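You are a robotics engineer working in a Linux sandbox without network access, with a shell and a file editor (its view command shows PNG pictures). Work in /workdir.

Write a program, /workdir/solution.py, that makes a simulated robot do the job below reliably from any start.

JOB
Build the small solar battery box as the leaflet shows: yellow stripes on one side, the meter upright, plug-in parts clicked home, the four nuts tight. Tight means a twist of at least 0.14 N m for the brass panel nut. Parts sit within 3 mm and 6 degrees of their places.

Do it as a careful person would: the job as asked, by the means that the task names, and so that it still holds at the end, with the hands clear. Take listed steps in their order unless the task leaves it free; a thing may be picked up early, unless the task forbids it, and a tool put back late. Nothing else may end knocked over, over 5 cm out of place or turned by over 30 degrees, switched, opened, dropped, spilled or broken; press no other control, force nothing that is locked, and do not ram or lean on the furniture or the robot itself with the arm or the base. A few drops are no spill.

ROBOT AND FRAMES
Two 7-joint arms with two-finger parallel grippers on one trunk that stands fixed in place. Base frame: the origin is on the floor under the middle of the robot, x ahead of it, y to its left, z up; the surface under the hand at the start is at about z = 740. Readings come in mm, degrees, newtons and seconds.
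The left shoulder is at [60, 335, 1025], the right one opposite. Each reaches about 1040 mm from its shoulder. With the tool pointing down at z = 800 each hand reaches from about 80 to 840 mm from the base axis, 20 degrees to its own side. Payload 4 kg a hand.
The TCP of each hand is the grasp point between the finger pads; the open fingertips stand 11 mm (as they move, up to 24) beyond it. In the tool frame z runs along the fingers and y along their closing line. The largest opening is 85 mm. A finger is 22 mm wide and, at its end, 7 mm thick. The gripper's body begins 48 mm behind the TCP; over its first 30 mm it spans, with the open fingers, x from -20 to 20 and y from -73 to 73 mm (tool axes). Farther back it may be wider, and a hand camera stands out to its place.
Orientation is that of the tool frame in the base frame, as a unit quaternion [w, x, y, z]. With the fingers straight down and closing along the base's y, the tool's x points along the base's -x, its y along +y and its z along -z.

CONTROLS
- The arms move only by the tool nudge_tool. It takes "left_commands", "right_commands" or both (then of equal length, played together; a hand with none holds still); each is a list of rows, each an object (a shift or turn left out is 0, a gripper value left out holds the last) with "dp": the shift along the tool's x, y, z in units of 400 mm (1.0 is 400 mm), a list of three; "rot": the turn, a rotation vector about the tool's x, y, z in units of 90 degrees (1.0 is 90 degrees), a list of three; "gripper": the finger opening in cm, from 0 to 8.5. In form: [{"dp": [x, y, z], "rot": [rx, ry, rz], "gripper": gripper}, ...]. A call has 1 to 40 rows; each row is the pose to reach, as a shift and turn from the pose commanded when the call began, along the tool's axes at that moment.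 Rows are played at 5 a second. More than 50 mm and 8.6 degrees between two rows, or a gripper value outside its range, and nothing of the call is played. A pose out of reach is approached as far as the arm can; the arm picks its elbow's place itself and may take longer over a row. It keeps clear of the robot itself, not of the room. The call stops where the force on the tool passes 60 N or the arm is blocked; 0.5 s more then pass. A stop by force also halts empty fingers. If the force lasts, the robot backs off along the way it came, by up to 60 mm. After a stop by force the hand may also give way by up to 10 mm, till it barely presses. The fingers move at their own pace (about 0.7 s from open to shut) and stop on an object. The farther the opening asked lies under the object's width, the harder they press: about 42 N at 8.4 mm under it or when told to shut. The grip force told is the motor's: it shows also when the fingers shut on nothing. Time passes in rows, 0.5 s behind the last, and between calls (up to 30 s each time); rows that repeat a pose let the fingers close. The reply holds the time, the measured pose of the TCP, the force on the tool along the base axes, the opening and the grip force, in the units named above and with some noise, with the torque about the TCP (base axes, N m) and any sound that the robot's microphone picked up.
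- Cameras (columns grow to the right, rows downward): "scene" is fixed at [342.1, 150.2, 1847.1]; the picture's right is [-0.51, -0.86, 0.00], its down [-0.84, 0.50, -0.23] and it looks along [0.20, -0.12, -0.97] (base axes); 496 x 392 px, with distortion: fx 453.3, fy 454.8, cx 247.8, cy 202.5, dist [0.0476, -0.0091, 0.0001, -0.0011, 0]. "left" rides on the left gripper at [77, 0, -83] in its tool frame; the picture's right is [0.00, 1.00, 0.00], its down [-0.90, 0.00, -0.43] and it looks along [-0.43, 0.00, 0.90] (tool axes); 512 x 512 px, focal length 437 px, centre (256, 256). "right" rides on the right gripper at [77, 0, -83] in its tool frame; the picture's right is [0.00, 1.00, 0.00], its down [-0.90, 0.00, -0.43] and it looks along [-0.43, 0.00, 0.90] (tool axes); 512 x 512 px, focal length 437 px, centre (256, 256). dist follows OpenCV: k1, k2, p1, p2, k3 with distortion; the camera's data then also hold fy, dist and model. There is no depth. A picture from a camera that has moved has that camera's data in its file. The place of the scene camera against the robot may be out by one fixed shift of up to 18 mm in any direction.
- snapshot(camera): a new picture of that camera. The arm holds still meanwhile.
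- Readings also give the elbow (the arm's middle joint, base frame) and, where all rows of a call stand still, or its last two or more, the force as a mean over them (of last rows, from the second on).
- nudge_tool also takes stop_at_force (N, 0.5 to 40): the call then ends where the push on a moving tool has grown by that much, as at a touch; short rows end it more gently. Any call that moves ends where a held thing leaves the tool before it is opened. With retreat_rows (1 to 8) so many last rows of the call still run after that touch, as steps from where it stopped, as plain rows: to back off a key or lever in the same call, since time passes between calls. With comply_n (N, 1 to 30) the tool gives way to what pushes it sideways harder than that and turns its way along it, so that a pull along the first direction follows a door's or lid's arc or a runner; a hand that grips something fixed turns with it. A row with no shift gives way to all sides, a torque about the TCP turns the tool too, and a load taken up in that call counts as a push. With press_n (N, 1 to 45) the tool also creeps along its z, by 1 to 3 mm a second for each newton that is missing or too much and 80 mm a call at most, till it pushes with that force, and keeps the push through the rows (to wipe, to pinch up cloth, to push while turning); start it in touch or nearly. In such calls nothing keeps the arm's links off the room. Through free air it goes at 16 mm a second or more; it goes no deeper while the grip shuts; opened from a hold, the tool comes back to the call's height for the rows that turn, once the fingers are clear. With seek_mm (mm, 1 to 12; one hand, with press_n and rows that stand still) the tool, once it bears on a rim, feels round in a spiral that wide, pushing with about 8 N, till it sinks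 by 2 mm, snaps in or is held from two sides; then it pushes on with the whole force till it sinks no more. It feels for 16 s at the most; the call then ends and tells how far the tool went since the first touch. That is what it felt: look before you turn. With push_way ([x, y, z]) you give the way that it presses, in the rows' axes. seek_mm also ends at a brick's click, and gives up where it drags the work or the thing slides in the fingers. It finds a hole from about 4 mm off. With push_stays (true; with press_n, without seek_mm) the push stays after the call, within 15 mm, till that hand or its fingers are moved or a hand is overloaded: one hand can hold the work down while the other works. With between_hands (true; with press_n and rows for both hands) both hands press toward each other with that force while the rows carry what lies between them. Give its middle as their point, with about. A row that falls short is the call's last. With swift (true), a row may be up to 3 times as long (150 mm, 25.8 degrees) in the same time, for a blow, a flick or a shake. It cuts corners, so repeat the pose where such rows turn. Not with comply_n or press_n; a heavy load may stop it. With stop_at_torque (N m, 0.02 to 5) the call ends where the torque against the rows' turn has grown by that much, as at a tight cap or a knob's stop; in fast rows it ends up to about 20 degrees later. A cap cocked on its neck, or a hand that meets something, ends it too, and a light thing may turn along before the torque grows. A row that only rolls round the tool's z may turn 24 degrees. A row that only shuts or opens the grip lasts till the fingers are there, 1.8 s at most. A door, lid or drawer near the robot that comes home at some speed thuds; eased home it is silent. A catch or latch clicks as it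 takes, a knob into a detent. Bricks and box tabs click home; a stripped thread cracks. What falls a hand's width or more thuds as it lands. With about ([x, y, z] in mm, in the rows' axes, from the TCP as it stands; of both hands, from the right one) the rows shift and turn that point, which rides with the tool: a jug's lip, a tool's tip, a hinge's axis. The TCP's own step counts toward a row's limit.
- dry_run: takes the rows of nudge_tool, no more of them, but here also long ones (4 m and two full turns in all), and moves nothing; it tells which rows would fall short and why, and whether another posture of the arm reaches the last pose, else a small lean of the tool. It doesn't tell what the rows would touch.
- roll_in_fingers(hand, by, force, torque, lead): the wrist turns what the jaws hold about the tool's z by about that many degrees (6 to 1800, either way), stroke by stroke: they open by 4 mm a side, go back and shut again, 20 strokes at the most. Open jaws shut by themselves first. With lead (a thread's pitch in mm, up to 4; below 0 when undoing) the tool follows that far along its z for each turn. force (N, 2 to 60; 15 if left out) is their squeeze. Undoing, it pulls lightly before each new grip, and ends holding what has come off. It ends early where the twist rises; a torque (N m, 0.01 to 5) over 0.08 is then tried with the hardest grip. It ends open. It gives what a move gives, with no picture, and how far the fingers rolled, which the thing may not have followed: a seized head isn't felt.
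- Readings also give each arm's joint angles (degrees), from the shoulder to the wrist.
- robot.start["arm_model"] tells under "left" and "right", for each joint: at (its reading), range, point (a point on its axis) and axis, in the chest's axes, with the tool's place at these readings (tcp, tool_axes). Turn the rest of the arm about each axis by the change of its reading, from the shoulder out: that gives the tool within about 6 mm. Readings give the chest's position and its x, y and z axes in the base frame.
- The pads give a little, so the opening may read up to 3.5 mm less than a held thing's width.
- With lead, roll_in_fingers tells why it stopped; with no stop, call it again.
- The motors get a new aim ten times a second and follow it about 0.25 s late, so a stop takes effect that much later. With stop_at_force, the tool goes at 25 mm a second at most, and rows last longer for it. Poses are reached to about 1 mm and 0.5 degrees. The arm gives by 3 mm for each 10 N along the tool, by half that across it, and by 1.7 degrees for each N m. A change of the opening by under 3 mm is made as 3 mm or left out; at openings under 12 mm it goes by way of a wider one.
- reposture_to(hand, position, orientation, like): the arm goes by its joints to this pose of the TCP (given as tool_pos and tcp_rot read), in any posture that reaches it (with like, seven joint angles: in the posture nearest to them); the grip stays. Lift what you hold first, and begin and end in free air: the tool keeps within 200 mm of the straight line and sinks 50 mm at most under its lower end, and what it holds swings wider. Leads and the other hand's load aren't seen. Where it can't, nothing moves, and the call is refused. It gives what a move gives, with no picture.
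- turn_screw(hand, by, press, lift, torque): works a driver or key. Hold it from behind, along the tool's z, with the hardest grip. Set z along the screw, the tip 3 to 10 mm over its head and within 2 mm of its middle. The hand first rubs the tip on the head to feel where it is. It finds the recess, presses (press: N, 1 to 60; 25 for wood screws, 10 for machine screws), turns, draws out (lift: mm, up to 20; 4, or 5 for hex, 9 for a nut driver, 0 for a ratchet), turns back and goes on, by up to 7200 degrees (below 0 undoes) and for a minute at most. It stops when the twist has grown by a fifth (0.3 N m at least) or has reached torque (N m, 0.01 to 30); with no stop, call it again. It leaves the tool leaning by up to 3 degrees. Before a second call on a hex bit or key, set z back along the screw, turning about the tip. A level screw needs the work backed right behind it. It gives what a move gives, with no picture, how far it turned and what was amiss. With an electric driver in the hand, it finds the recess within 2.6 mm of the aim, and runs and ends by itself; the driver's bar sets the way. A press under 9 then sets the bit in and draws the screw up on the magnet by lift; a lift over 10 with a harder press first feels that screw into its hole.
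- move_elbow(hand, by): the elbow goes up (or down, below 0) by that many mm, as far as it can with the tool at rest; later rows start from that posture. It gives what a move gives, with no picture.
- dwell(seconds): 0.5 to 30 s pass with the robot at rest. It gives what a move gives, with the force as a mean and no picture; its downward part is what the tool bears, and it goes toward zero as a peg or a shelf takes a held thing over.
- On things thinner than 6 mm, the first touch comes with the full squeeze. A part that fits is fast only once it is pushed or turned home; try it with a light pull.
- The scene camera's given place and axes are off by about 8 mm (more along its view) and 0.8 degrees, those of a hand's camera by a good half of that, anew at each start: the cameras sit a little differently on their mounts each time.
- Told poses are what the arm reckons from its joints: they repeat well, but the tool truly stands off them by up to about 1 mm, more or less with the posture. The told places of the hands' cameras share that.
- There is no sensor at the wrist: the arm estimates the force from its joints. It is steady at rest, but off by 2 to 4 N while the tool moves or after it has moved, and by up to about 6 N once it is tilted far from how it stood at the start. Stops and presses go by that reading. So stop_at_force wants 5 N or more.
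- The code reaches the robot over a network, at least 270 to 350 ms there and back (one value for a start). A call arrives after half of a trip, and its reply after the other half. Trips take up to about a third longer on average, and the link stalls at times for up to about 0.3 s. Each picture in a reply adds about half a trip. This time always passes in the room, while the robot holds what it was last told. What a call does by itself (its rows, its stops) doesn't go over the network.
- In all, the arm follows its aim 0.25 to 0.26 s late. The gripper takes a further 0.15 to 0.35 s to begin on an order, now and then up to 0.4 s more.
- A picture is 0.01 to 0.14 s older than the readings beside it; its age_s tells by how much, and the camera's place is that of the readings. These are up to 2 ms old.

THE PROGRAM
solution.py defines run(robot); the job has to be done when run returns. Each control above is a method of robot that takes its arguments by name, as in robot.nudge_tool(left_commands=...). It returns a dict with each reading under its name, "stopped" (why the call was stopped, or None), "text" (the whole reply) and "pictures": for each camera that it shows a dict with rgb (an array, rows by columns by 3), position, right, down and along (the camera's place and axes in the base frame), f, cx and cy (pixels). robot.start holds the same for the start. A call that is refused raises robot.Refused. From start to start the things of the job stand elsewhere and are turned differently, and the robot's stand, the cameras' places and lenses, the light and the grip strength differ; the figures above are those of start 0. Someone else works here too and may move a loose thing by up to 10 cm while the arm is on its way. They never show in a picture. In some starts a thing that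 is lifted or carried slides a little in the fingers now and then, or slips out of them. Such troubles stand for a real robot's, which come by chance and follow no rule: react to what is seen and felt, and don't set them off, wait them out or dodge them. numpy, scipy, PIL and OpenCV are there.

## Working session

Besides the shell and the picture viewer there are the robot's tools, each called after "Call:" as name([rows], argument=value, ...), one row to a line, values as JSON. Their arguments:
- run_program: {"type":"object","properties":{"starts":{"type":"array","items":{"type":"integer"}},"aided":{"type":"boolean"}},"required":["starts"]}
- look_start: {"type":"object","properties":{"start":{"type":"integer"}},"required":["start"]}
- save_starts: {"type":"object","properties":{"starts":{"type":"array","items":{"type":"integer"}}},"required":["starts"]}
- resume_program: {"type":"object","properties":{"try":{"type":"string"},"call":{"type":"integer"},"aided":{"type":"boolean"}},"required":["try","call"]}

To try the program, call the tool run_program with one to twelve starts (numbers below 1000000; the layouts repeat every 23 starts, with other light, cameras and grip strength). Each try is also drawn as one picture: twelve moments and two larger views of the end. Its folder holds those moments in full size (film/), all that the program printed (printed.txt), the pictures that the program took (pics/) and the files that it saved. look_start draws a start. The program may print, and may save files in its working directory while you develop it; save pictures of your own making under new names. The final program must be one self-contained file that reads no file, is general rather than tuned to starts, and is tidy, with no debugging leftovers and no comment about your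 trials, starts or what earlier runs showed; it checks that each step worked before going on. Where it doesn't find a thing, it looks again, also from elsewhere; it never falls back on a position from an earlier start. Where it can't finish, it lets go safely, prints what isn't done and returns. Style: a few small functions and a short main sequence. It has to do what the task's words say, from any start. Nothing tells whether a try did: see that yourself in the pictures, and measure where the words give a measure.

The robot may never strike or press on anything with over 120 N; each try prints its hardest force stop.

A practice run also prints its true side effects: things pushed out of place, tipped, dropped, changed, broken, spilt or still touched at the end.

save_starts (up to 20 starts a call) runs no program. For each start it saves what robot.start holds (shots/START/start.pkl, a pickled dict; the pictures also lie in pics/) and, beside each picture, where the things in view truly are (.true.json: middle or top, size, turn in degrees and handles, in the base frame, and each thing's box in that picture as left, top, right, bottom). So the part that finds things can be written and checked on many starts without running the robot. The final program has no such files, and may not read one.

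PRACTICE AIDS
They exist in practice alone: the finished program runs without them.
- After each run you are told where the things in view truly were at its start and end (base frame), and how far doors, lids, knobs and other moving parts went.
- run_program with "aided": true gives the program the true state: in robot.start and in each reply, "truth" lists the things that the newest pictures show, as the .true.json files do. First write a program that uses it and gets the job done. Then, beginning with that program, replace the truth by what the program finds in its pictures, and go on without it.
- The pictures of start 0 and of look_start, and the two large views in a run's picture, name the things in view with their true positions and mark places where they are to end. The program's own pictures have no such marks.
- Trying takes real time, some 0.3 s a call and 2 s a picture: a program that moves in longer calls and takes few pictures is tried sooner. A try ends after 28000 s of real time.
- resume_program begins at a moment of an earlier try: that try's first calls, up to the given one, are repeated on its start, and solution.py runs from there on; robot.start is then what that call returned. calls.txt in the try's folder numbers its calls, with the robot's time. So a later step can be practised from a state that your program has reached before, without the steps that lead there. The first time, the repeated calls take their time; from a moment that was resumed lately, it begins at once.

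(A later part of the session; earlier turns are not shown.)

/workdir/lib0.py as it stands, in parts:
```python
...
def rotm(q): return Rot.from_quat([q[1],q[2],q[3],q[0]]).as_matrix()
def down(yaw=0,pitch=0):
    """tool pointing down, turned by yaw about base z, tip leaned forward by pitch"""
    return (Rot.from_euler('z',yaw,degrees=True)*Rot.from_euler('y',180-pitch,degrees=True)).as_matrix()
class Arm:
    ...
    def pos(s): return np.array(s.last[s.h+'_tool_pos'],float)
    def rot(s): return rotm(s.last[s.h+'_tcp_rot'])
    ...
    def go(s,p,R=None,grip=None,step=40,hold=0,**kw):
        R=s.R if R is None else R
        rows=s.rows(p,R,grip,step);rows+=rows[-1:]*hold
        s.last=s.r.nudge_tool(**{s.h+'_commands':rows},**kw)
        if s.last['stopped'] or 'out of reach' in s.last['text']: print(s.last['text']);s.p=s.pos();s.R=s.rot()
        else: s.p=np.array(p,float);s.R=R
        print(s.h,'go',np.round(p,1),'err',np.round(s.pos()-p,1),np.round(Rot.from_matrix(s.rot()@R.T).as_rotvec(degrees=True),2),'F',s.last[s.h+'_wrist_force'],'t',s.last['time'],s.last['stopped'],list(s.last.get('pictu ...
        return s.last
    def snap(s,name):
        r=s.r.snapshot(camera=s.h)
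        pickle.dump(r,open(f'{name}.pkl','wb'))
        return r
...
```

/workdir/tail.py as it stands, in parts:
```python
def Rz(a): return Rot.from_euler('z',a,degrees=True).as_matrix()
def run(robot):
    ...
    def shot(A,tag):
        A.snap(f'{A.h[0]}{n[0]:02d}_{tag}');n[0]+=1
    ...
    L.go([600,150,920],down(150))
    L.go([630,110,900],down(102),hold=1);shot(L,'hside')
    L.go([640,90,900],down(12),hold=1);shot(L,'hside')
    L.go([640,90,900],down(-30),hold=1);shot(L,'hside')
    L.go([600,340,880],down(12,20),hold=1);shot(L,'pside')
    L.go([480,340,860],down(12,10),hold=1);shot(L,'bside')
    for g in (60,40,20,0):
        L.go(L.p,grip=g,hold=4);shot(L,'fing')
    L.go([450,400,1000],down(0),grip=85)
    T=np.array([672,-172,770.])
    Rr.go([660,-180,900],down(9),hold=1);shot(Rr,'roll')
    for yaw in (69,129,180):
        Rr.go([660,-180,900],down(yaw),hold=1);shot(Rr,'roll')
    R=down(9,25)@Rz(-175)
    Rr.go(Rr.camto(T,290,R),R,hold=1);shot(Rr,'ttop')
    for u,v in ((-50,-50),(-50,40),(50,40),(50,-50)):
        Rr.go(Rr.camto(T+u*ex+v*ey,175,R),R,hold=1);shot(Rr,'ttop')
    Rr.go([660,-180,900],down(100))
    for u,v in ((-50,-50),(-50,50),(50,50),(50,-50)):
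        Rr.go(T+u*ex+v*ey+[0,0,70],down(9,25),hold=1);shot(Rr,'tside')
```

View /workdir/pics/m.png

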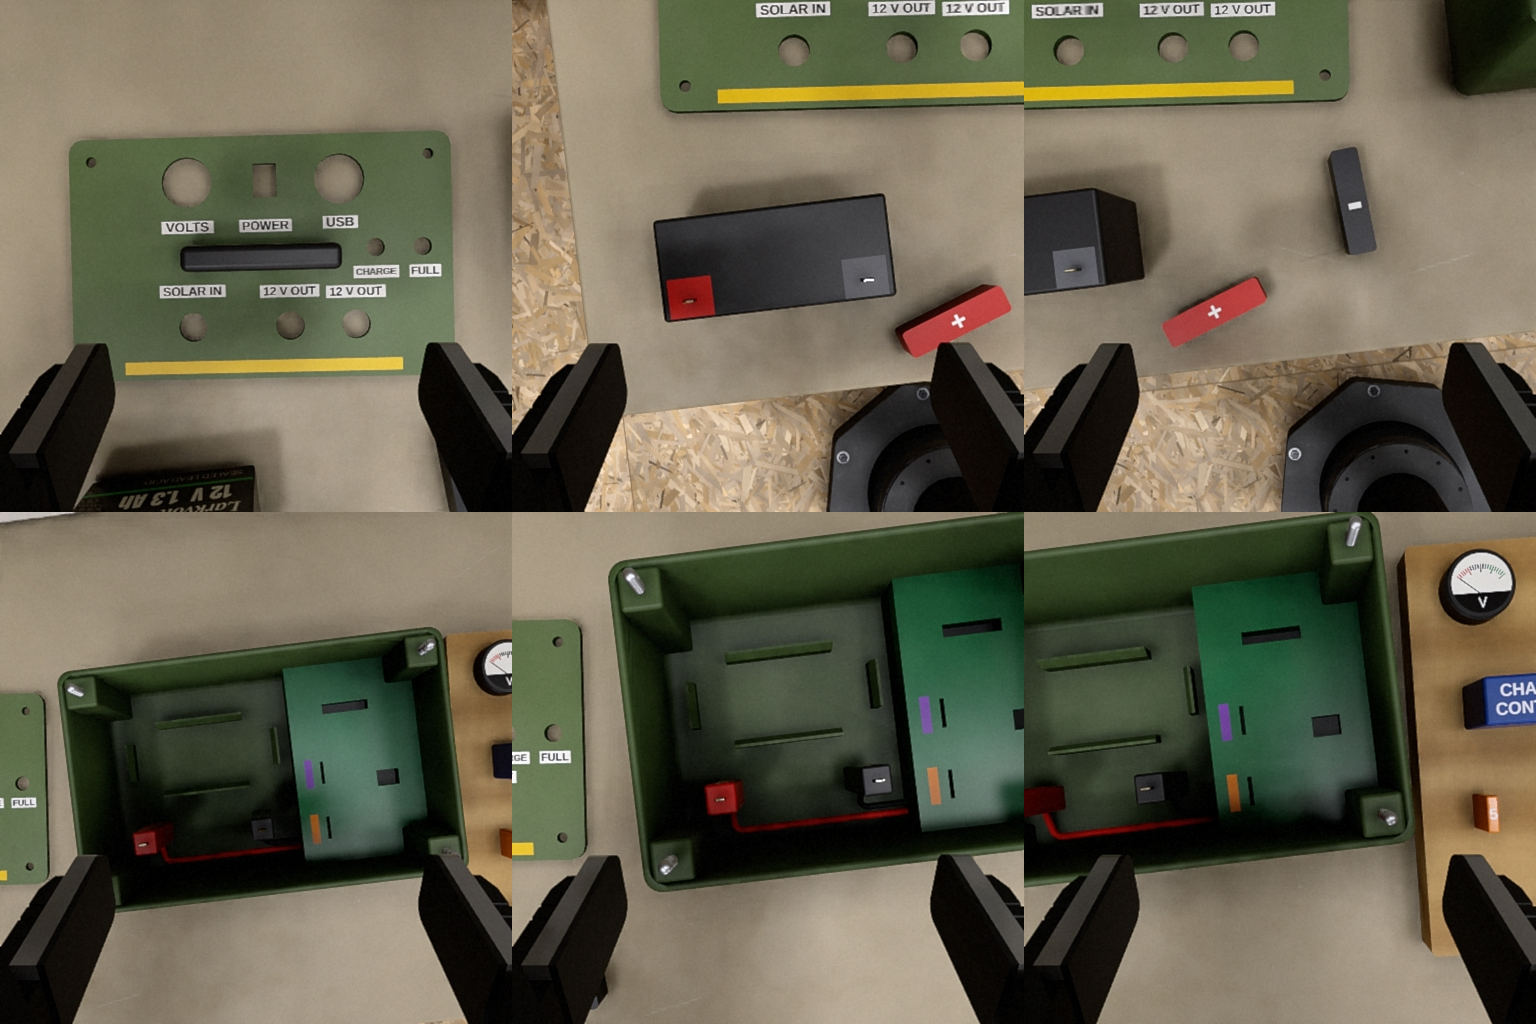

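```bash
cd /workdir; python3 - <<'E'
s=open('lib0.py').read()
s=s.replace("""        pickle.dump(r,open(f'{name}.pkl','wb'))""","""        r['read']={k:v for k,v in s.last.items() if k not in('pictures','arm_model')}
        p=r['pictures'][s.h];print(name,'cam in tool',np.round(s.rot().T@(p['position']-s.pos()),2),s.last[s.h+'_joint angles'])
        pickle.dump(r,open(f'{name}.pkl','wb'))""")
s=s.replace("print(s.last['text']);s.p","print([l for l in s.last['text'].split('\\n') if 'reach' in l]);s.p")
s=s.replace("        print(s.h,'go'","        if 0:print(s.h,'go'")
open('lib0.py','w').write(s)
s=open('tail.py').read()
s=s.replace("(69,129,180)","(-51,-111,-171)").replace("R=down(9,25)@Rz(-175)","R=down(9,25)@Rz(178)").replace("down(100))","down(-80))")
s=s.replace("    L.go([450,400,1000],down(0),grip=85)","    L.go([450,400,1000],down(0),grip=85)\n    for g in (60,40,20,0,85):\n        Rr.go(Rr.p,grip=g,hold=4);shot(Rr,'fing')")
open('tail.py','w').write(s)
E
cat lib0.py tail.py > solution.py
```

```text
(no output)
```

Call:
run_program(starts=[0], aided=true)

```text
start 0: the program ran to its end; ended at 130 s after 88 calls; force stops 0; side effects: none; picture: runs/007_start0/film.png
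truly, at the start (base frame, mm): green project housing middle [663.0, 86.0, 785.0], turned -78.0 degrees; small lead battery middle [473.0, 389.0, 769.0], turned -78.0 degrees; green top panel middle [625.0, 352.0, 757.0], turned -84.0 degrees; red terminal link middle [449.0, 296.0, 747.0], turned -148.0 degrees; black terminal link middle [512.0, 230.0, 747.0], turned 106.0 degrees; plug-in charge controller middle [686.0, -96.0, 768.0], turned -81.0 degrees; cut-off relay middle [776.0, -265.0, 766.0], turned -81.0 degrees; purple blade fuse middle [646.0, -204.0, 764.0], turned -81.0 degrees; orange blade fuse middle [628.0, -85.0, 764.0], turned -81.0 degrees; brass panel nut middle [574.0, -93.0, 765.0], turned -81.0 degrees; brass panel nut middle [584.0, -153.0, 765.0], turned -81.0 degrees; brass panel nut middle [593.0, -212.0, 765.0], turned -81.0 degrees; brass panel nut middle [602.0, -271.0, 765.0], turned -81.0 degrees; round volt meter middle [746.0, -72.0, 757.0], turned -81.0 degrees; teal usb insert middle [757.0, -141.0, 757.0], turned -81.0 degrees; red rocker insert middle [767.0, -207.0, 759.0], turned -81.0 degrees
truly, at the end (base frame, mm): green project housing middle [663.0, 86.0, 785.0], turned -78.0 degrees; small lead battery middle [473.0, 389.0, 769.0], turned -78.0 degrees; green top panel middle [625.0, 352.0, 757.0], turned -84.0 degrees; red terminal link middle [449.0, 296.0, 747.0], turned -148.0 degrees; black terminal link middle [512.0, 230.0, 747.0], turned 106.0 degrees; plug-in charge controller middle [686.0, -96.0, 768.0], turned -81.0 degrees; cut-off relay middle [776.0, -265.0, 766.0], turned -81.0 degrees; purple blade fuse middle [646.0, -204.0, 764.0], turned -81.0 degrees; orange blade fuse middle [628.0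, -85.0, 764.0], turned -81.0 degrees; brass panel nut middle [574.0, -93.0, 765.0], turned -81.0 degrees; brass panel nut middle [584.0, -153.0, 765.0], turned -81.0 degrees; brass panel nut middle [593.0, -212.0, 765.0], turned -81.0 degrees; brass panel nut middle [602.0, -271.0, 765.0], turned -81.0 degrees; round volt meter middle [746.0, -72.0, 757.0], turned -81.0 degrees; teal usb insert middle [757.0, -141.0, 757.0], turned -81.0 degrees; red rocker insert middle [767.0, -207.0, 759.0], turned -81.0 degrees
  0.9  -83.12] [61.9, 45.3, 42.5, 85.6, -20.8, 38.7, -25.2]
l14_hside cam in tool [ 77.9    0.42 -83.24] [26.5, 48.1, 12.1, 60.2, -9.3, 72.7, 62.3]
l15_hside cam in tool [ 76.97  -1.23 -82.88] [18.9, 50.9, -8.5, 54.7, 6.8, 74.8, 142.1]
l16_hside cam in tool [ 76.08  -1.02 -82.88] [11.3, 53.4, -28.3, 54.3, 22.8, 76.8, 175.5]
l17_pside cam in tool [ 77.17  -0.47 -83.26] [-8.6, 31.1, -14.5, 103.7, 26.3, 28.7, 144.0]
l18_bside cam in tool [ 76.86  -0.54 -83.36] [-13.9, 25.4, -18.6, 116.9, 20.6, 30.7, 148.5]
l19_fing cam in tool [ 77.03  -0.69 -83.51] [-13.9, 25.4, -18.5, 116.8, 20.6, 30.8, 148.5]
l20_fing cam in tool [ 77.03  -0.69 -83.51] [-13.9, 25.4, -18.5, 116.8, 20.6, 30.8, 148.5]
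l21_fing cam in tool [ 76.93  -0.71 -83.5 ] [-13.9, 25.4, -18.5, 116.8, 20.6, 30.8, 148.5]
l22_fing cam in tool [ 77.03  -0.69 -83.51] [-13.9, 25.4, -18.5, 116.8, 20.6, 30.8, 148.5]
r23_fing cam in tool [ 77.6    0.74 -83.1 ] [-51.9, 21.6, -58.8, 90.1, 18.7, 78.9, 171.1]
r24_fing cam in tool [ 77.6    0.74 -83.1 ] [-51.9, 21.6, -58.8, 90.1, 18.7, 78.9, 171.2]
r25_fing cam in tool [ 77.6    0.74 -83.1 ] [-51.9, 21.6, -58.8, 90.1, 18.7, 78.9, 171.2]
r26_fing cam in tool [ 77.6    0.74 -83.1 ] [-51.9, 21.6, -58.8, 90.1, 18.7, 78.9, 171.1]
r27_fing cam in tool [ 77.6    0.74 -83.1 ] [-51.9, 21.6, -58.8, 90.1, 18.7, 78.9, 171.2]
r28_roll cam in tool [ 7.779e+01 -7.000e-02 -8.383e+01] [-3.2, 56.1, -45.2, 56.9, 37.0, 79.3, 155.0]
r29_roll cam in tool [ 77.6   -0.49 -82.87] [0.9, 53.0, -32.7, 56.9, 26.5, 76.5, 100.4]
r30_roll cam in tool [ 76.92  -1.14 -83.09] [5.7, 50.6, -19.5, 57.4, 15.5, 74.2, 46.1]
r31_roll cam in tool [ 76.44  -0.39 -82.84] [10.6, 49.4, -7.7, 57.6, 6.0, 73.3, -8.5]
r32_ttop cam in tool [ 7.661e+01 -8.000e-02 -8.343e+01] [12.6, 28.6, -5.9, 92.6, 11.3, 34.4, -14.0]
r33_ttop cam in tool [ 76.62  -0.36 -83.51] [26.9, 34.6, 4.9, 109.2, 16.2, 12.4, -27.6]
r34_ttop cam in tool [ 76.33  -0.83 -83.43] [21.3, 42.8, -0.3, 90.5, 14.5, 22.8, -22.7]
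r35_ttop cam in tool [ 76.26  -0.75 -83.57] [6.0, 42.4, -6.9, 92.0, 14.4, 21.2, -11.3]
r36_ttop cam in tool [ 76.44  -0.51 -83.4 ] [7.1, 34.1, -4.0, 110.5, 15.1, 10.5, -13.1]
r37_tside cam in tool [ 77.4    0.71 -83.56] [-4.7, 46.0, -43.7, 101.0, 71.8, 37.1, 108.2]
r38_tside cam in tool [ 77.61   0.14 -83.44] [-2.4, 56.2, -45.8, 79.1, 64.9, 45.4, 125.1]
r39_tside cam in tool [ 77.36   0.82 -83.81] [-14.3, 56.7, -48.8, 80.7, 64.5, 43.3, 134.8]
r40_tside cam in tool [ 77.29   0.46 -83.44] [-18.3, 46.0, -45.2, 102.6, 70.4, 32.8, 120.3]
```

```bash
cd /workdir; cat > ba.py <<'E'
import pickle,glob,numpy as np,cv2,sys,itertools
from scipy.optimize import least_squares
from scipy.spatial.transform import Rotation as Rot
from lib0 import rotm
np.set_printoptions(precision=3,suppress=True,linewidth=160)
a=np.radians(25.5);MC=np.array([[0,-np.cos(a),-np.sin(a)],[1,0,0],[0,-np.sin(a),np.cos(a)]]);TC=np.array([77,0,-83.2])
def load(run,h):
    V=[]
    for f in sorted(glob.glob(f'{run}/{h[0]}[0-9][0-9]_*.pkl')):
        if 'fing' in f: continue
        d=pickle.load(open(f,'rb'));p=d['pictures'][h]
        Rc=Rot.from_matrix(np.c_[p['right'],p['down'],p['along']]).as_matrix()
        V.append(dict(n=f.split('/')[-1][:-4],rgb=p['rgb'],Rc=Rc,c=p['position'],tp=np.array(d['read'][h+'_tool_pos']),Rt=rotm(d['read'][h+'_tcp_rot'])))
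    return V
def matches(V):
    sift=cv2.SIFT_create(contrastThreshold=0.015,enable_precise_upscale=True)
    for v in V:
        m=np.full((512,512),255,np.uint8);m[335:,:125]=0;m[335:,400:]=0
        k,d=sift.detectAndCompute(cv2.cvtColor(v['rgb'],cv2.COLOR_RGB2GRAY),m);v['k']=np.array([x.pt for x in k]);v['d']=d
    M=[]
    for i,j in itertools.combinations(range(len(V)),2):
        mm=cv2.BFMatcher().knnMatch(V[i]['d'],V[j]['d'],k=2)
        for x,y in mm:
            if x.distance<0.65*y.distance: M.append((i,j,*V[i]['k'][x.queryIdx],*V[j]['k'][x.trainIdx]))
    return np.array(M)
def cams(V,x,mode):
    dR=Rot.from_rotvec(x[3:6],degrees=True).as_matrix();C=[];R=[]
    for v in V:
        Rt=v['Rc']@MC.T
        if mode=='cam': c=v['c']+Rt@x[:3]
        else: c=v['tp']+Rt@(TC+x[:3])
        C.append(c);R.append(Rt@dR@MC)
    return np.array(C),np.array(R)
def res(x,V,M,mode,full=False):
    C,R=cams(V,x,mode)
    if len(x)>9: C=C+x[9:].reshape(-1,3)
    i=M[:,0].astype(int);j=M[:,1].astype(int);f=437.3+x[6]
    def ray(k,uv):
        r=np.einsum('nab,nb->na',R[k],np.c_[(uv-255.5-x[7:9])/f,np.ones(len(k))]);return r/np.linalg.norm(r,axis=1)[:,None]
    a=ray(i,M[:,2:4]);b=ray(j,M[:,4:6]);n=np.cross(a,b);nn=np.linalg.norm(n,axis=1);B=C[j]-C[i]
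    da=np.einsum('na,na->n',np.cross(B,b),n)/nn**2;db=np.einsum('na,na->n',np.cross(B,a),n)/nn**2
    r=np.einsum('na,na->n',B,n)/nn/np.hypot(da,db)*f
    if full: return r,C[i]+a*da[:,None]
    return np.r_[r,x[6:9]*W,x[9:]*2]
if __name__=='__main__':
  for h in ('left','right'):
    V=load(sys.argv[1],h);M=matches(V);r,P=res(np.zeros(9),V,M,'cam',True);M=M[(abs(r)<20)&(P[:,2]>-300)&(P[:,2]<950)]
    print(h,len(M))
    for mode in ('cam','tool'):
      for W in (100,0.01):
        x=np.zeros(9)
        for sc in (3,1,.4): x=least_squares(res,x,args=(V,M,mode),loss='cauchy',f_scale=sc).x
        r,P=res(x,V,M,mode,True);near=P[:,2]>700
        print(mode,x,'med near %.3f far %.3f'%(np.median(abs(r[near])),np.median(abs(r[~near]))),near.sum(),'floor',np.median(P[(abs(P[:,2])<100)&(abs(r)<1),2]))
      W=100;x=least_squares(res,np.r_[x[:6],0,0,0,np.zeros(3*len(V))],args=(V,M,mode),loss='cauchy',f_scale=.4).x
      r,P=res(x,V,M,mode,True);print(' free',x[:6],np.median(abs(r[near])),'rms shift',np.sqrt((x[9:].reshape(-1,3)**2).mean(0)))
E
python3 ba.py runs/007_start0
```

```text
left 2584
cam [ 2.987 -1.646 -2.492  0.143  0.102  0.638  0.     0.     0.   ] med near 0.340 far 1.276 2268 floor 6.965011755770661
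cam [ 3.23  -1.516 -3.141  0.072 -0.003  0.6    1.22   0.906  0.951] med near 0.334 far 1.295 2268 floor 5.5491286052322835
 free [ 2.383 -2.558 -3.169 -0.051  0.321  0.567] 0.12192427078604388 rms shift [0.326 0.273 0.095]
tool [ 2.423 -1.996 -1.591  0.082  0.223  0.558  0.    -0.     0.   ] med near 0.325 far 1.126 2266 floor 2.3958260756747904
tool [ 2.506 -2.003 -2.191  0.095 -0.063  0.555  0.781 -0.106  2.557] med near 0.330 far 0.978 2267 floor 3.2600862917897757
 free [ 2.313 -2.376 -2.404 -0.052  0.326  0.537] 0.11987896437325067 rms shift [0.356 0.293 0.175]
right 1502
cam [ 3.595 -5.795 -6.236  0.084 -0.333 -0.155 -0.     0.    -0.   ] med near 0.205 far 0.106 1311 floor -0.6749778259920731
cam [ 3.054 -5.771 -5.129 -0.044 -0.145 -0.199 -2.449  1.166 -1.496] med near 0.172 far 0.102 1311 floor 1.891175508012111
 free [ 3.379 -5.853 -5.662  0.069 -0.324 -0.145] 0.09553564134133544 rms shift [0.153 0.105 0.142]
tool [ 3.835 -6.149 -5.819 -0.071 -0.364 -0.044 -0.     0.     0.   ] med near 0.157 far 0.160 1311 floor -2.1497606140264907
tool [ 3.577 -6.141 -5.35  -0.168 -0.317 -0.083 -1.261  0.897 -0.371] med near 0.148 far 0.179 1311 floor -0.6992980456243458
 free [ 3.342 -5.66  -5.142  0.067 -0.308 -0.093] 0.09466662462712047 rms shift [0.1   0.125 0.333]
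```

```bash
cd /workdir; cat > ba2.py <<'E'
from ba import *
import ba
for h in ('left','right'):
    V=load('runs/007_start0',h);M=matches(V);r,P=res(np.zeros(9),V,M,'cam',True);M=M[(abs(r)<20)&(P[:,2]>-300)&(P[:,2]<950)]
    c0=[v['c'].copy() for v in V];D=[v['tp']+v['Rc']@MC.T@TC-v['c'] for v in V]
    for v,d in zip(V,D): print(v['n'],v['tp'],d,Rot.from_matrix(v['Rt']@MC@v['Rc'].T).as_rotvec(degrees=True))
    ba.W=100
    for lam in (-1,-.5,0,.5,1,1.5,2):
        for v,c,d in zip(V,c0,D): v['c']=c+lam*d
        x=np.zeros(9)
        for sc in (3,1,.4): x=least_squares(res,x,args=(V,M,'cam'),loss='cauchy',f_scale=sc).x
        r,P=res(x,V,M,'cam',True);near=P[:,2]>700
        print(lam,x[:6],'med near %.3f far %.3f'%(np.median(abs(r[near])),np.median(abs(r[~near]))))
E
python3 ba2.py
```

```text
l00_roll [619.9 340.2 879.8] [-0.126  1.268 -0.08 ] [ 0.058  0.066 -0.074]
l01_roll [620.  340.6 880.5] [0.091 0.938 0.117] [ 0.05  -0.014  0.025]
l02_roll [620.1 339.5 879.9] [0.371 0.911 0.299] [ 0.07  -0.012  0.02 ]
l03_roll [619.6 339.8 880. ] [0.134 1.073 0.052] [ 0.051 -0.001 -0.048]
l04_ptop [592.2 348.3 885.1] [-0.171  1.126 -0.046] [ 0.047  0.014 -0.074]
l05_ptop [570.4 400.8 815.1] [-0.19   1.338 -0.172] [ 0.041  0.083 -0.095]
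l06_ptop [592.9 292.1 814.7] [ 0.083  0.867 -0.039] [ 0.054  0.032 -0.158]
l07_btop [439.6 385.5 860.7] [-0.506  1.249  0.256] [ 0.057 -0.089 -0.111]
l08_ltop [447.2 258.2 866.9] [-0.098  0.944 -0.013] [ 0.124  0.078 -0.033]
l09_htop [630.3  82.4 951.9] [-0.081  1.295 -0.119] [ 0.126  0.07  -0.166]
l10_htop [594.6 126.2 887.5] [-0.426  1.187 -0.005] [ 0.082 -0.021 -0.119]
l11_htop [639.3 135.6 886.5] [ 0.021  1.438 -0.118] [ 0.083  0.068 -0.206]
l12_htop [661.6  27.8 886.9] [ 0.003  1.034 -0.045] [ 0.072  0.024 -0.046]
l13_htop [607.5  16.4 886.9] [-0.384  1.031 -0.117] [ 0.066 -0.042 -0.076]
l14_hside [630.  109.9 899.9] [0.184 1.01  0.002] [ 0.017  0.07  -0.053]
l15_hside [639.6  90.2 900.2] [-0.224  0.921  0.319] [-0.034 -0.01  -0.169]
l16_hside [639.7  89.9 899.9] [-0.499  1.187  0.22 ] [ 0.014  0.077 -0.15 ]
l17_pside [600.  339.6 879.8] [0.193 0.234 0.127] [-0.003 -0.073 -0.148]
l18_bside [479.7 339.3 859.6] [-0.067  0.181 -0.082] [-0.04  -0.076 -0.18 ]
-1 [ 3.179 -1.242 -3.038  0.218  0.039  0.706] med near 0.448 far 1.042
-0.5 [ 3.056 -1.482 -2.666  0.178  0.07   0.671] med near 0.393 far 1.204
0 [ 2.987 -1.646 -2.492  0.143  0.102  0.638] med near 0.340 far 1.276
0.5 [ 2.723 -1.931 -2.069  0.087  0.16   0.589] med near 0.318 far 1.299
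1 [ 2.423 -1.996 -1.591  0.082  0.223  0.558] med near 0.325 far 1.126
1.5 [ 2.069 -2.136 -1.613  0.062 -0.133  0.506] med near 0.381 far 1.097
2 [ 1.876 -2.366 -1.449  0.028 -0.198  0.451] med near 0.449 far 1.048
r28_roll [ 659.9 -179.4  899.3] [ 0.761 -0.04  -0.67 ] [-0.046  0.023 -0.124]
r29_roll [ 660.4 -179.9  900.6] [ 0.495 -0.344  0.313] [-0.03   0.054 -0.177]
r30_roll [ 660.2 -179.8  900.1] [ 0.87  -0.137  0.014] [ 0.092  0.032 -0.138]
r31_roll [ 660.4 -179.5  900.5] [ 0.665 -0.147  0.293] [ 0.051 -0.047 -0.063]
r32_ttop [ 639.5 -175.   952.6] [ 0.52  -0.012 -0.062] [-0.034 -0.04  -0.074]
r33_ttop [ 579.6 -139.   837.3] [ 0.386 -0.115 -0.082] [ 0.062  0.072 -0.061]
r34_ttop [ 667.9 -119.9  837.2] [ 0.71  -0.378  0.108] [ 0.106  0.061 -0.175]
r35_ttop [ 688.6 -218.   837.8] [ 0.807 -0.345  0.014] [ 0.076  0.064 -0.155]
r36_ttop [ 600.8 -236.6  837.4] [ 0.791 -0.212  0.017] [ 0.075 -0.067 -0.055]
r37_tside [ 612.7 -132.9  840.5] [ 0.65  -0.695 -0.113] [ 0.022 -0.025 -0.049]
r38_tside [ 710.5 -112.5  839.6] [ 0.66  -0.232 -0.064] [ 0.069  0.066 -0.136]
r39_tside [ 731.3 -210.6  840.1] [ 0.786 -0.875 -0.258] [ 0.078 -0.066 -0.12 ]
r40_tside [ 633.6 -230.4  839.8] [ 0.483 -0.346  0.046] [ 0.049 -0.07   0.009]
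-1 [ 3.377 -5.42  -6.649  0.256 -0.313 -0.286] med near 0.267 far 0.194
-0.5 [ 3.493 -5.615 -6.447  0.168 -0.324 -0.219] med near 0.244 far 0.145
0 [ 3.595 -5.795 -6.236  0.084 -0.333 -0.155] med near 0.205 far 0.106
0.5 [ 3.704 -5.936 -6.015  0.016 -0.347 -0.099] med near 0.161 far 0.112
1 [ 3.835 -6.149 -5.819 -0.071 -0.364 -0.044] med near 0.157 far 0.160
1.5 [ 3.954 -6.413 -5.643 -0.173 -0.374  0.015] med near 0.172 far 0.225
2 [ 4.065 -6.674 -5.462 -0.276 -0.382  0.077] med near 0.208 far 0.290
```

```bash
cd /workdir; cat > mkviews.py <<'E'
from ba import *
import ba
out={}
for h in ('left','right'):
    V=load('runs/007_start0',h);M=matches(V);r,P=res(np.zeros(9),V,M,'cam',True);M=M[(abs(r)<20)&(P[:,2]>-300)&(P[:,2]<950)]
    for v in V: v['c']=v['c']+.7*(v['tp']+v['Rc']@MC.T@TC-v['c'])
    ba.W=100;x=np.zeros(9)
    for sc in (3,1,.4): x=least_squares(res,x,args=(V,M,'cam'),loss='cauchy',f_scale=sc).x
    x=least_squares(res,np.r_[x[:6],0,0,0,np.zeros(3*len(V))],args=(V,M,'cam'),loss='cauchy',f_scale=.4).x
    C,R=cams(V,x,'cam');C=C+x[9:].reshape(-1,3);print(x[:6])
    for v,c,r in zip(V,C,R): out[v['n'][:3]]=dict(rgb=v['rgb'],c=c,R=r)
    out[h]=x[:6]
pickle.dump(out,open('views0.pkl','wb'))
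E
python3 mkviews.py
cat > ortho.py <<'E'
import pickle,numpy as np,cv2
from scipy.spatial.transform import Rotation as Rot
F=437.3
def pose(x,y,z,yaw): return Rot.from_euler('z',yaw,degrees=True).as_matrix(),np.array([x,y,z],float)
def proj(v,P):
    q=(P-v['c'])@v['R'];return q[...,:2]/q[...,2:]*F+255.5
def ortho(v,T,box,z,s=5,grid=10,gain=1.,plane='xy'):
    x0,x1,y0,y1=box
    X,Y=np.meshgrid(np.arange(x0,x1,1/s),np.arange(y1,y0,-1/s));Z=np.full_like(X,z)
    P=np.stack({'xy':[X,Y,Z],'xz':[X,Z,Y],'yz':[Z,X,Y]}[plane],-1)@T[0].T+T[1]
    uv=proj(v,P).astype(np.float32)
    im=cv2.remap(v['rgb'],uv[...,0],uv[...,1],cv2.INTER_CUBIC)
    im=(255*(im/255.)**(1/gain)).astype(np.uint8).copy()
    if grid:
        o=im.copy()
        for x in np.arange(np.ceil(x0/grid)*grid,x1,grid):
            u=int(round((x-x0)*s));cv2.line(o,(u,0),(u,im.shape[0]),(0,255,255),1);cv2.putText(im,'%d'%x,(u+2,10),0,.35,(255,255,0))
        for y in np.arange(np.ceil(y0/grid)*grid,y1,grid):
            u=int(round((y1-y)*s));cv2.line(o,(0,u),(im.shape[1],u),(0,255,255),1);cv2.putText(im,'%d'%y,(0,u-2),0,.35,(255,255,0))
        im=cv2.addWeighted(im,.75,o,.25,0)
    return im
def save(n,im): cv2.imwrite('/workdir/pics/'+n+'.png',im[...,::-1])
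def tile(ims,n):
    h=max(i.shape[0] for i in ims);w=max(i.shape[1] for i in ims);rows=(len(ims)+n-1)//n
    W=np.zeros((h*rows,w*n,3),np.uint8)
    for k,i in enumerate(ims): W[k//n*h:k//n*h+i.shape[0],k%n*w:k%n*w+i.shape[1]]=i
    return W
def zscan(vs,T,box,zs):
    out=[]
    for z in zs:
        I=[]
        for v in vs:
            g=ortho(v,T,box,z,3,0).astype(np.float32);g=np.log(g+10);g=cv2.GaussianBlur(g,(0,0),1)-cv2.GaussianBlur(g,(0,0),4);I.append(g/np.linalg.norm(g))
        out.append(np.linalg.norm(np.mean(I,0))**2)
    k=np.argmax(out);return round(float(zs[k]),2),round(float(out[k]),2)
E
python3 -c "
from ortho import *
V=pickle.load(open('views0.pkl','rb'))
H=pose(663,86,740,-78);P=pose(625,352,740,-84);B=pose(473,389,740,-78)
hv=[V['l%02d'%k] for k in (9,11,12,13,14)]
print('pcb purple',zscan([V['l%02d'%k] for k in (9,10,11,12,13)],H,(25,50,-25,10),np.arange(10,60,.25)))
print('pcb slot',zscan([V['l%02d'%k] for k in (9,12,13,14)],H,(45,95,20,45),np.arange(10,60,.25)))
print('panel',zscan([V['l%02d'%k] for k in (0,1,2,3,4)],P,(-60,70,-30,-12),np.arange(0,10,.1)))
print('redpost',zscan([V['l%02d'%k] for k in (9,10,11,16)],H,(-85,-60,-50,-25),np.arange(30,70,.25)))
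save('m',tile([ortho(V['l09'],H,(-115,115,-75,75),90,4,gain=1.6),ortho(V['l04'],P,(-115,115,-75,75),4,4)],1))
"
```

```text
[ 2.37  -2.402 -2.699 -0.049  0.322  0.542]
[ 3.376 -5.754 -5.289  0.07  -0.32  -0.132]
pcb purple (30.25, 0.92)
pcb slot (29.75, 0.71)
panel (4.2, 0.81)
redpost (56.25, 0.61)
```

View /workdir/pics/m.png

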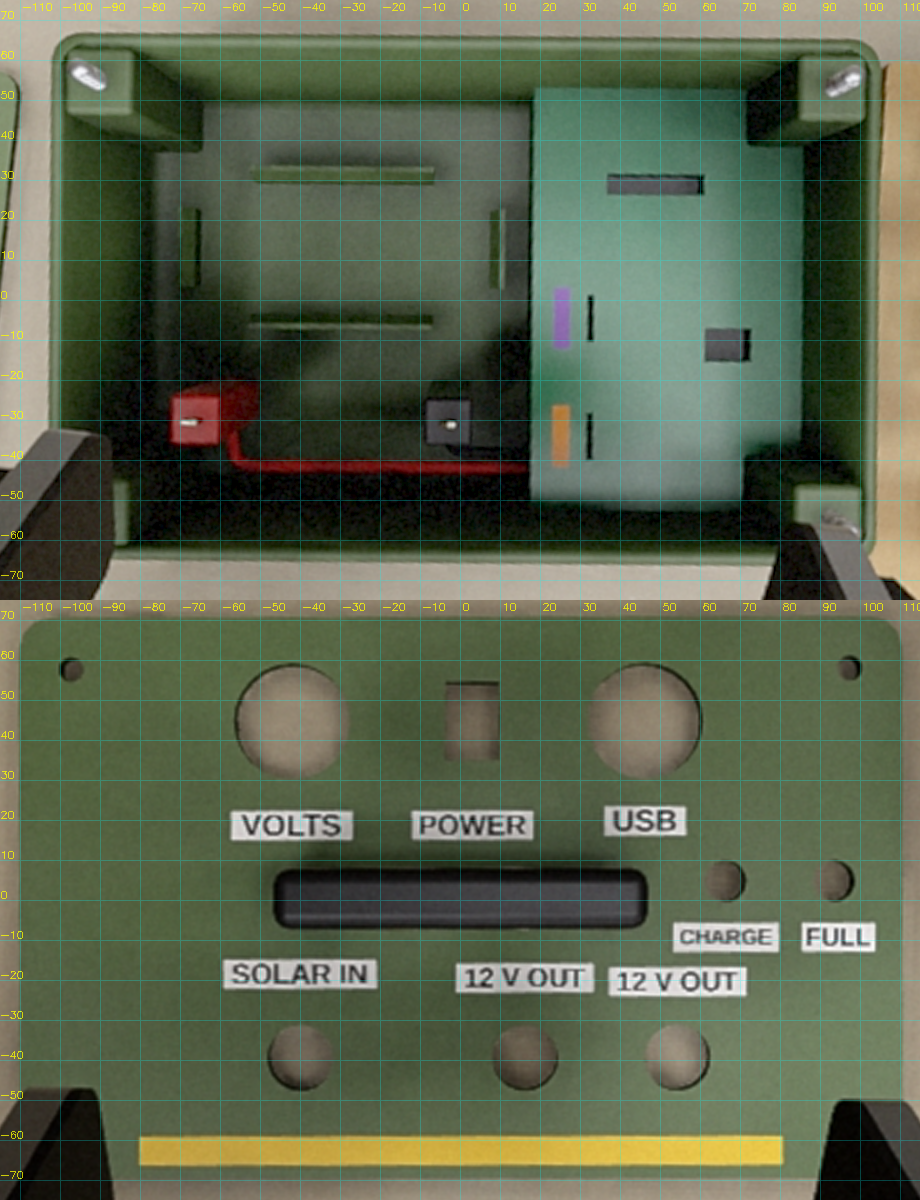

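```bash
cd /workdir; python3 -c "
from ortho import *
import json,glob
V=pickle.load(open('views0.pkl','rb'))
save('m',tile([V[k]['rgb'] for k in ('r32','r37','r38','r39','r40','l18')],3))
# tray-local coordinates
acc={}
for s in range(23):
    T=[]
    for c in ('scene','right','left'): T+=json.load(open(f'shots/{s}/pics/000_{c}.true.json'))['things']
    nuts=np.unique(np.array([t['centre'][:2] for t in T if 'nut' in t['name']]),axis=0)
    if len(nuts)<4: continue
    o=nuts.mean(0);e=np.linalg.svd(nuts-o)[2][0];e*=-np.sign(e[1]);n=np.array([-e[1],e[0]])
    for t in T:
        d=np.array(t['centre'][:2])-o;x,y=d@e,d@n
        if abs(x)<130 and -20<y<200 and 'link' not in t['name']: acc.setdefault((t['name'],round(x/60+.5) if 'nut' in t['name'] else 0,tuple(t['size']),tuple(t['foot_top_z'])),[]).append((x,y))
for k,v in acc.items(): print(k,len(v),np.round(np.mean(v,0),1),np.round(np.std(v,0),1))
"
```

```text
('plug-in charge controller', 0, (50.0, 24.0, 36.0), (750.0, 786.0)) 69 [-70.1 110. ] [0.3 0.4]
('cut-off relay', 0, (24.0, 24.0, 33.0), (750.0, 783.0)) 69 [109.9 173. ] [0.5 0.3]
('purple blade fuse', 0, (6.0, 19.0, 24.0), (751.0, 776.0)) 69 [30.  54.1] [0.3 0.3]
('orange blade fuse', 0, (6.0, 19.0, 24.0), (751.0, 776.0)) 69 [-90.  54.] [0.3 0.4]
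('brass panel nut', -1, (20.0, 20.0, 14.0), (758.0, 772.0)) 69 [-90.1   0. ] [0.2 0.2]
('brass panel nut', 0, (20.0, 20.0, 14.0), (758.0, 772.0)) 69 [-30.   0.] [0.3 0.2]
('brass panel nut', 1, (20.0, 20.0, 14.0), (758.0, 772.0)) 69 [30.  -0.1] [0.2 0.2]
('brass panel nut', 2, (20.0, 20.0, 14.0), (758.0, 772.0)) 69 [90.  0.] [0.3 0.2]
('round volt meter', 0, (37.0, 37.0, 23.0), (746.0, 769.0)) 69 [-85.1 173. ] [0.4 0.4]
('teal usb insert', 0, (35.0, 35.0, 23.0), (746.0, 769.0)) 69 [-15.  172.9] [0.5 0.4]
('red rocker insert', 0, (17.0, 24.0, 26.0), (746.0, 772.0)) 69 [ 52.  173.1] [0.4 0.4]
('yellow jack insert', 0, (22.0, 22.0, 24.0), (746.0, 770.0)) 3 [ 64.2 114. ] [0. 0.]
```

View /workdir/pics/m.png

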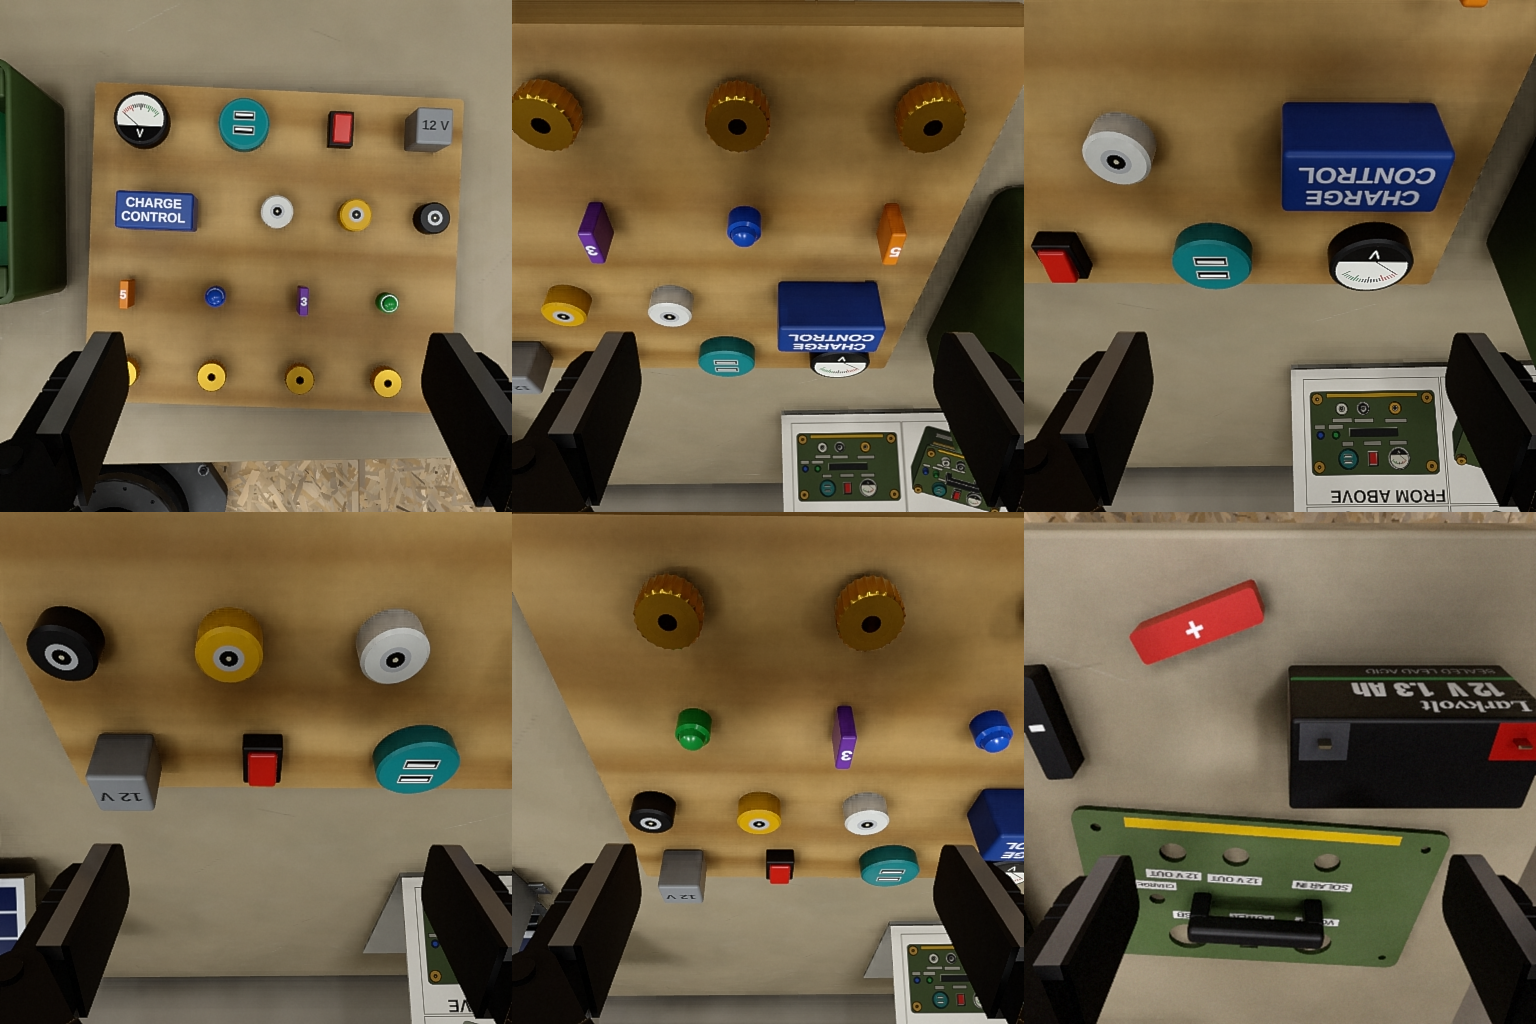

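```bash
cd /workdir
cat > meas.py <<'E'
from ortho import *
from scipy.optimize import least_squares
np.set_printoptions(precision=2,suppress=True,linewidth=160)
def seg(p,q,n):
    p,q=np.array(p,float),np.array(q,float);t=(q-p)/np.linalg.norm(q-p);s=(np.arange(n)[:,None]+.5)/n
    return np.c_[p+(q-p)*(.1+.8*s),np.tile(t,(n,1))]
def ring(x,y,z,d,n=24):
    a=np.arange(n)*2*np.pi/n;c,s=np.cos(a),np.sin(a);return np.c_[x+d/2*c,y+d/2*s,z+0*a,-s,c,0*a]
def rect(x,y,z,w,h,n=8):
    c=[(x-w/2,y-h/2,z),(x+w/2,y-h/2,z),(x+w/2,y+h/2,z),(x-w/2,y+h/2,z)]
    return np.vstack([seg(c[k],c[(k+1)%4],n) for k in range(4)])
def fingers(uv): return (uv[:,1]>325)&((uv[:,0]<135)|(uv[:,0]>410))
def edges(v,P,T,R,mask=fingers):
    uv=proj(v,P);t=proj(v,P+T*.1)-uv;t/=np.linalg.norm(t,axis=1)[:,None];n=np.c_[t[:,1],-t[:,0]]
    s=np.arange(-R-1,R+1.01,.5)
    g=(uv[:,None,None]+n[:,None,None]*s[None,:,None,None]+t[:,None,None]*np.array([-1.,0,1])[None,None,:,None]).astype(np.float32).reshape(len(P),-1,2)
    if 'f' not in v: v['f']=cv2.GaussianBlur(v['rgb'].astype(np.float32),(0,0),.6)
    I=cv2.remap(v['f'],g[...,0],g[...,1],cv2.INTER_CUBIC).reshape(len(P),len(s),3,3).mean(2)
    G=np.linalg.norm(I[:,2:]-I[:,:-2],axis=2);s=s[1:-1]
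    pk=(G[:,1:-1]>=G[:,2:])&(G[:,1:-1]>G[:,:-2]);k=np.argmax(G[:,1:-1]*pk*np.exp(-.5*(s[1:-1]/R)**2),1)+1;i=np.arange(len(P))
    a,b,c=G[i,k-1],G[i,k],G[i,k+1];d=s[k]+.25*(a-c)/np.minimum(a-2*b+c,-1e-6)
    ok=pk.any(1)&(b>4)&(uv.min(1)>4)&(uv.max(1)<507)&~mask(uv)
    return uv+n*d[:,None],n,ok*np.minimum(b/15,1)
def fit(vs,model,x0,free=None,Rs=(5,3,2,1.5),T=(np.eye(3),np.zeros(3))):
    x=np.array(x0,float);free=list(range(len(x))) if free is None else list(free)
    def pts(x):
        m=model(*x);return m[:,:3]@T[0].T+T[1],m[:,3:]@T[0].T
    for R in Rs:
        P,Tg=pts(x);E=[edges(v,P,Tg,R) for v in vs]
        def res(y):
            z=x.copy();z[free]=y;P,_=pts(z)
            return np.concatenate([((proj(v,P)-q)*n).sum(1)*w for v,(q,n,w) in zip(vs,E)]+[(y-np.array(x0,float)[free])*.01])
        o=least_squares(res,x[free],loss='cauchy',f_scale=R/4);x[free]=o.x
    r=o.fun[o.fun!=0];return x,np.round(np.median(abs(r)),2)
def draw(v,m,T,s=3,gain=1.3):
    im=cv2.resize((255*(v['rgb']/255.)**(1/gain)).astype(np.uint8),None,fx=s,fy=s,interpolation=cv2.INTER_CUBIC)
    for u in (proj(v,m[:,:3]@T[0].T+T[1])+.5)*s-.5: cv2.circle(im,tuple(np.round(u).astype(int)),1,(255,0,255),-1)
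    return im
def place(m,x,y,z,yaw):
    R,t=pose(x,y,z,yaw);return np.c_[m[:,:3]@R.T+t,m[:,3:]@R.T]
V=pickle.load(open('/workdir/views0.pkl','rb'))
def L(*k): return [V['l%02d'%i] for i in k]
def Rv(*k): return [V['r%02d'%i] for i in k]
E
cat > m1.py <<'E'
from meas import *
vs=L(0,1,2,3,4,5,6)
x,e=fit(vs,lambda *p:place(np.vstack([ring(a*97,b*57,4,6) for a in(-1,1) for b in (-1,1)]+[rect(0,-62,4,160,7,20)]),*p),[625,352,740,-84]);print(x,e)
T=pose(*x)
for n,f,x0 in [('stripe',rect,[0,-62,4,160,7]),('volts',rect,[-42,19,4,30,7]),('power',rect,[3,19,4,30,7]),('usb',rect,[46,20,4,20,7]),('charge',rect,[66,-9,4,26,7]),('full',rect,[94,-9,4,18,7]),
 ('solar',rect,[-40,-18.5,4,38,7]),('o1',rect,[16,-19,4,34,7]),('o2',rect,[54,-20,4,34,7]),('meter',ring,[-42,45,4,28]),('usb',ring,[46,45,4,28]),('rock',rect,[3,45,4,14,20]),('g',ring,[66,5,4,10]),('b',ring,[94,5,4,10]),
 ('j1',ring,[-40,-39,4,16]),('j2',ring,[16,-39,4,16]),('j3',ring,[54,-39,4,16]),('out',rect,[0,0,4,220,140])]+[('c',ring,[a*97,b*57,4,6]) for a in(-1,1) for b in (-1,1)]:
    print(n,*fit(vs,f,x0,T=T,Rs=(3,2,1.5)),*fit(L(4,5,6),f,x0,[0,1]+list(range(3,len(x0))),T=T,Rs=(3,2,1.5)))
H=pose(663,86,740,-78)
print(zscan(L(9,11,12,13,14,15,16),H,(85,115,45,75),np.arange(60,90,.25)))
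save('m',tile([ortho(V['l10'],H,(-115,25,-75,75),56,4,gain=1.6),ortho(V['l12'],H,(-25,115,-75,75),30,4,gain=1.6),ortho(V['l11'],H,(-115,25,-75,75),10,4,gain=1.6),ortho(V['l12'],H,(-25,115,-75,75),77,4,gain=1.6)],2))
E
python3 m1.py
```

```text
[625.18 351.83 741.22 -83.85] 0.47
stripe [ -0.17 -62.67   3.02 160.72   7.23] 0.09 [ -0.19 -62.39   4.   160.36   7.16] 0.13
volts [-42.3   18.69   2.78  30.33   7.35] 0.09 [-42.08  18.51   4.    30.5    7.22] 0.15
power [ 2.88 18.62  2.87 30.36  7.29] 0.06 [ 2.95 18.47  4.   30.14  7.19] 0.16
usb [46.02 19.58  3.02 20.28  7.32] 0.06 [45.84 19.46  4.   20.43  7.21] 0.14
charge [66.06 -9.57  3.13 26.29  7.23] 0.05 [65.96 -9.52  4.   26.17  7.16] 0.08
full [94.16 -9.6   3.24 18.25  7.22] 0.07 [93.96 -9.55  4.   18.17  7.14] 0.09
solar [-40.32 -18.48   2.88  38.36   7.27] 0.07 [-40.19 -18.42   4.    38.36   7.18] 0.15
o1 [ 15.88 -19.54   3.03  34.37   7.24] 0.06 [ 15.8  -19.48   4.    34.44   7.17] 0.15
o2 [ 54.02 -20.59   3.06  34.35   7.24] 0.05 [ 53.85 -20.5    4.    34.42   7.16] 0.13
meter [-42.24  44.73   2.48  28.82] 0.15 [-42.    44.2    4.    28.37] 0.4
usb [46.08 44.57  2.8  28.97] 0.14 [46.04 44.24  4.   28.83] 0.2
rock [ 2.95 44.66  2.63 13.51 19.6 ] 0.14 [ 3.3  44.34  4.   13.45 19.41] 0.15
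g [66.08  4.5   2.84 10.47] 0.11 [66.    4.48  4.   10.43] 0.11
b [93.17  4.48  2.85 10.45] 0.09 [92.92  4.45  4.   10.35] 0.11
j1 [-40.37 -39.58   2.31  16.52] 0.15 [-40.4  -39.37   4.    16.43] 0.12
j2 [ 15.87 -39.58   2.59  16.49] 0.13 [ 15.9  -39.44   4.    16.35] 0.25
j3 [ 54.01 -39.64   2.75  16.49] 0.13 [ 53.95 -39.36   4.    16.39] 0.14
out [ -0.12   0.51   2.51 220.96 140.68] 0.16 [ -0.11   0.49   4.   219.99 139.61] 0.12
c [-97.73 -56.61   2.2    5.95] 0.16 [-97.25 -56.25   4.     5.98] 0.04
c [-97.59  57.97   2.11   6.03] 0.09 [-97.08  57.34   4.     6.04] 0.25
c [ 97.08 -56.73   3.02   6.02] 0.09 [ 96.89 -56.45   4.     5.98] 0.04
c [97.28 57.62  2.77  6.09] 0.15 [96.93 57.31  4.    6.02] 0.17
(75.25, 0.31)
```

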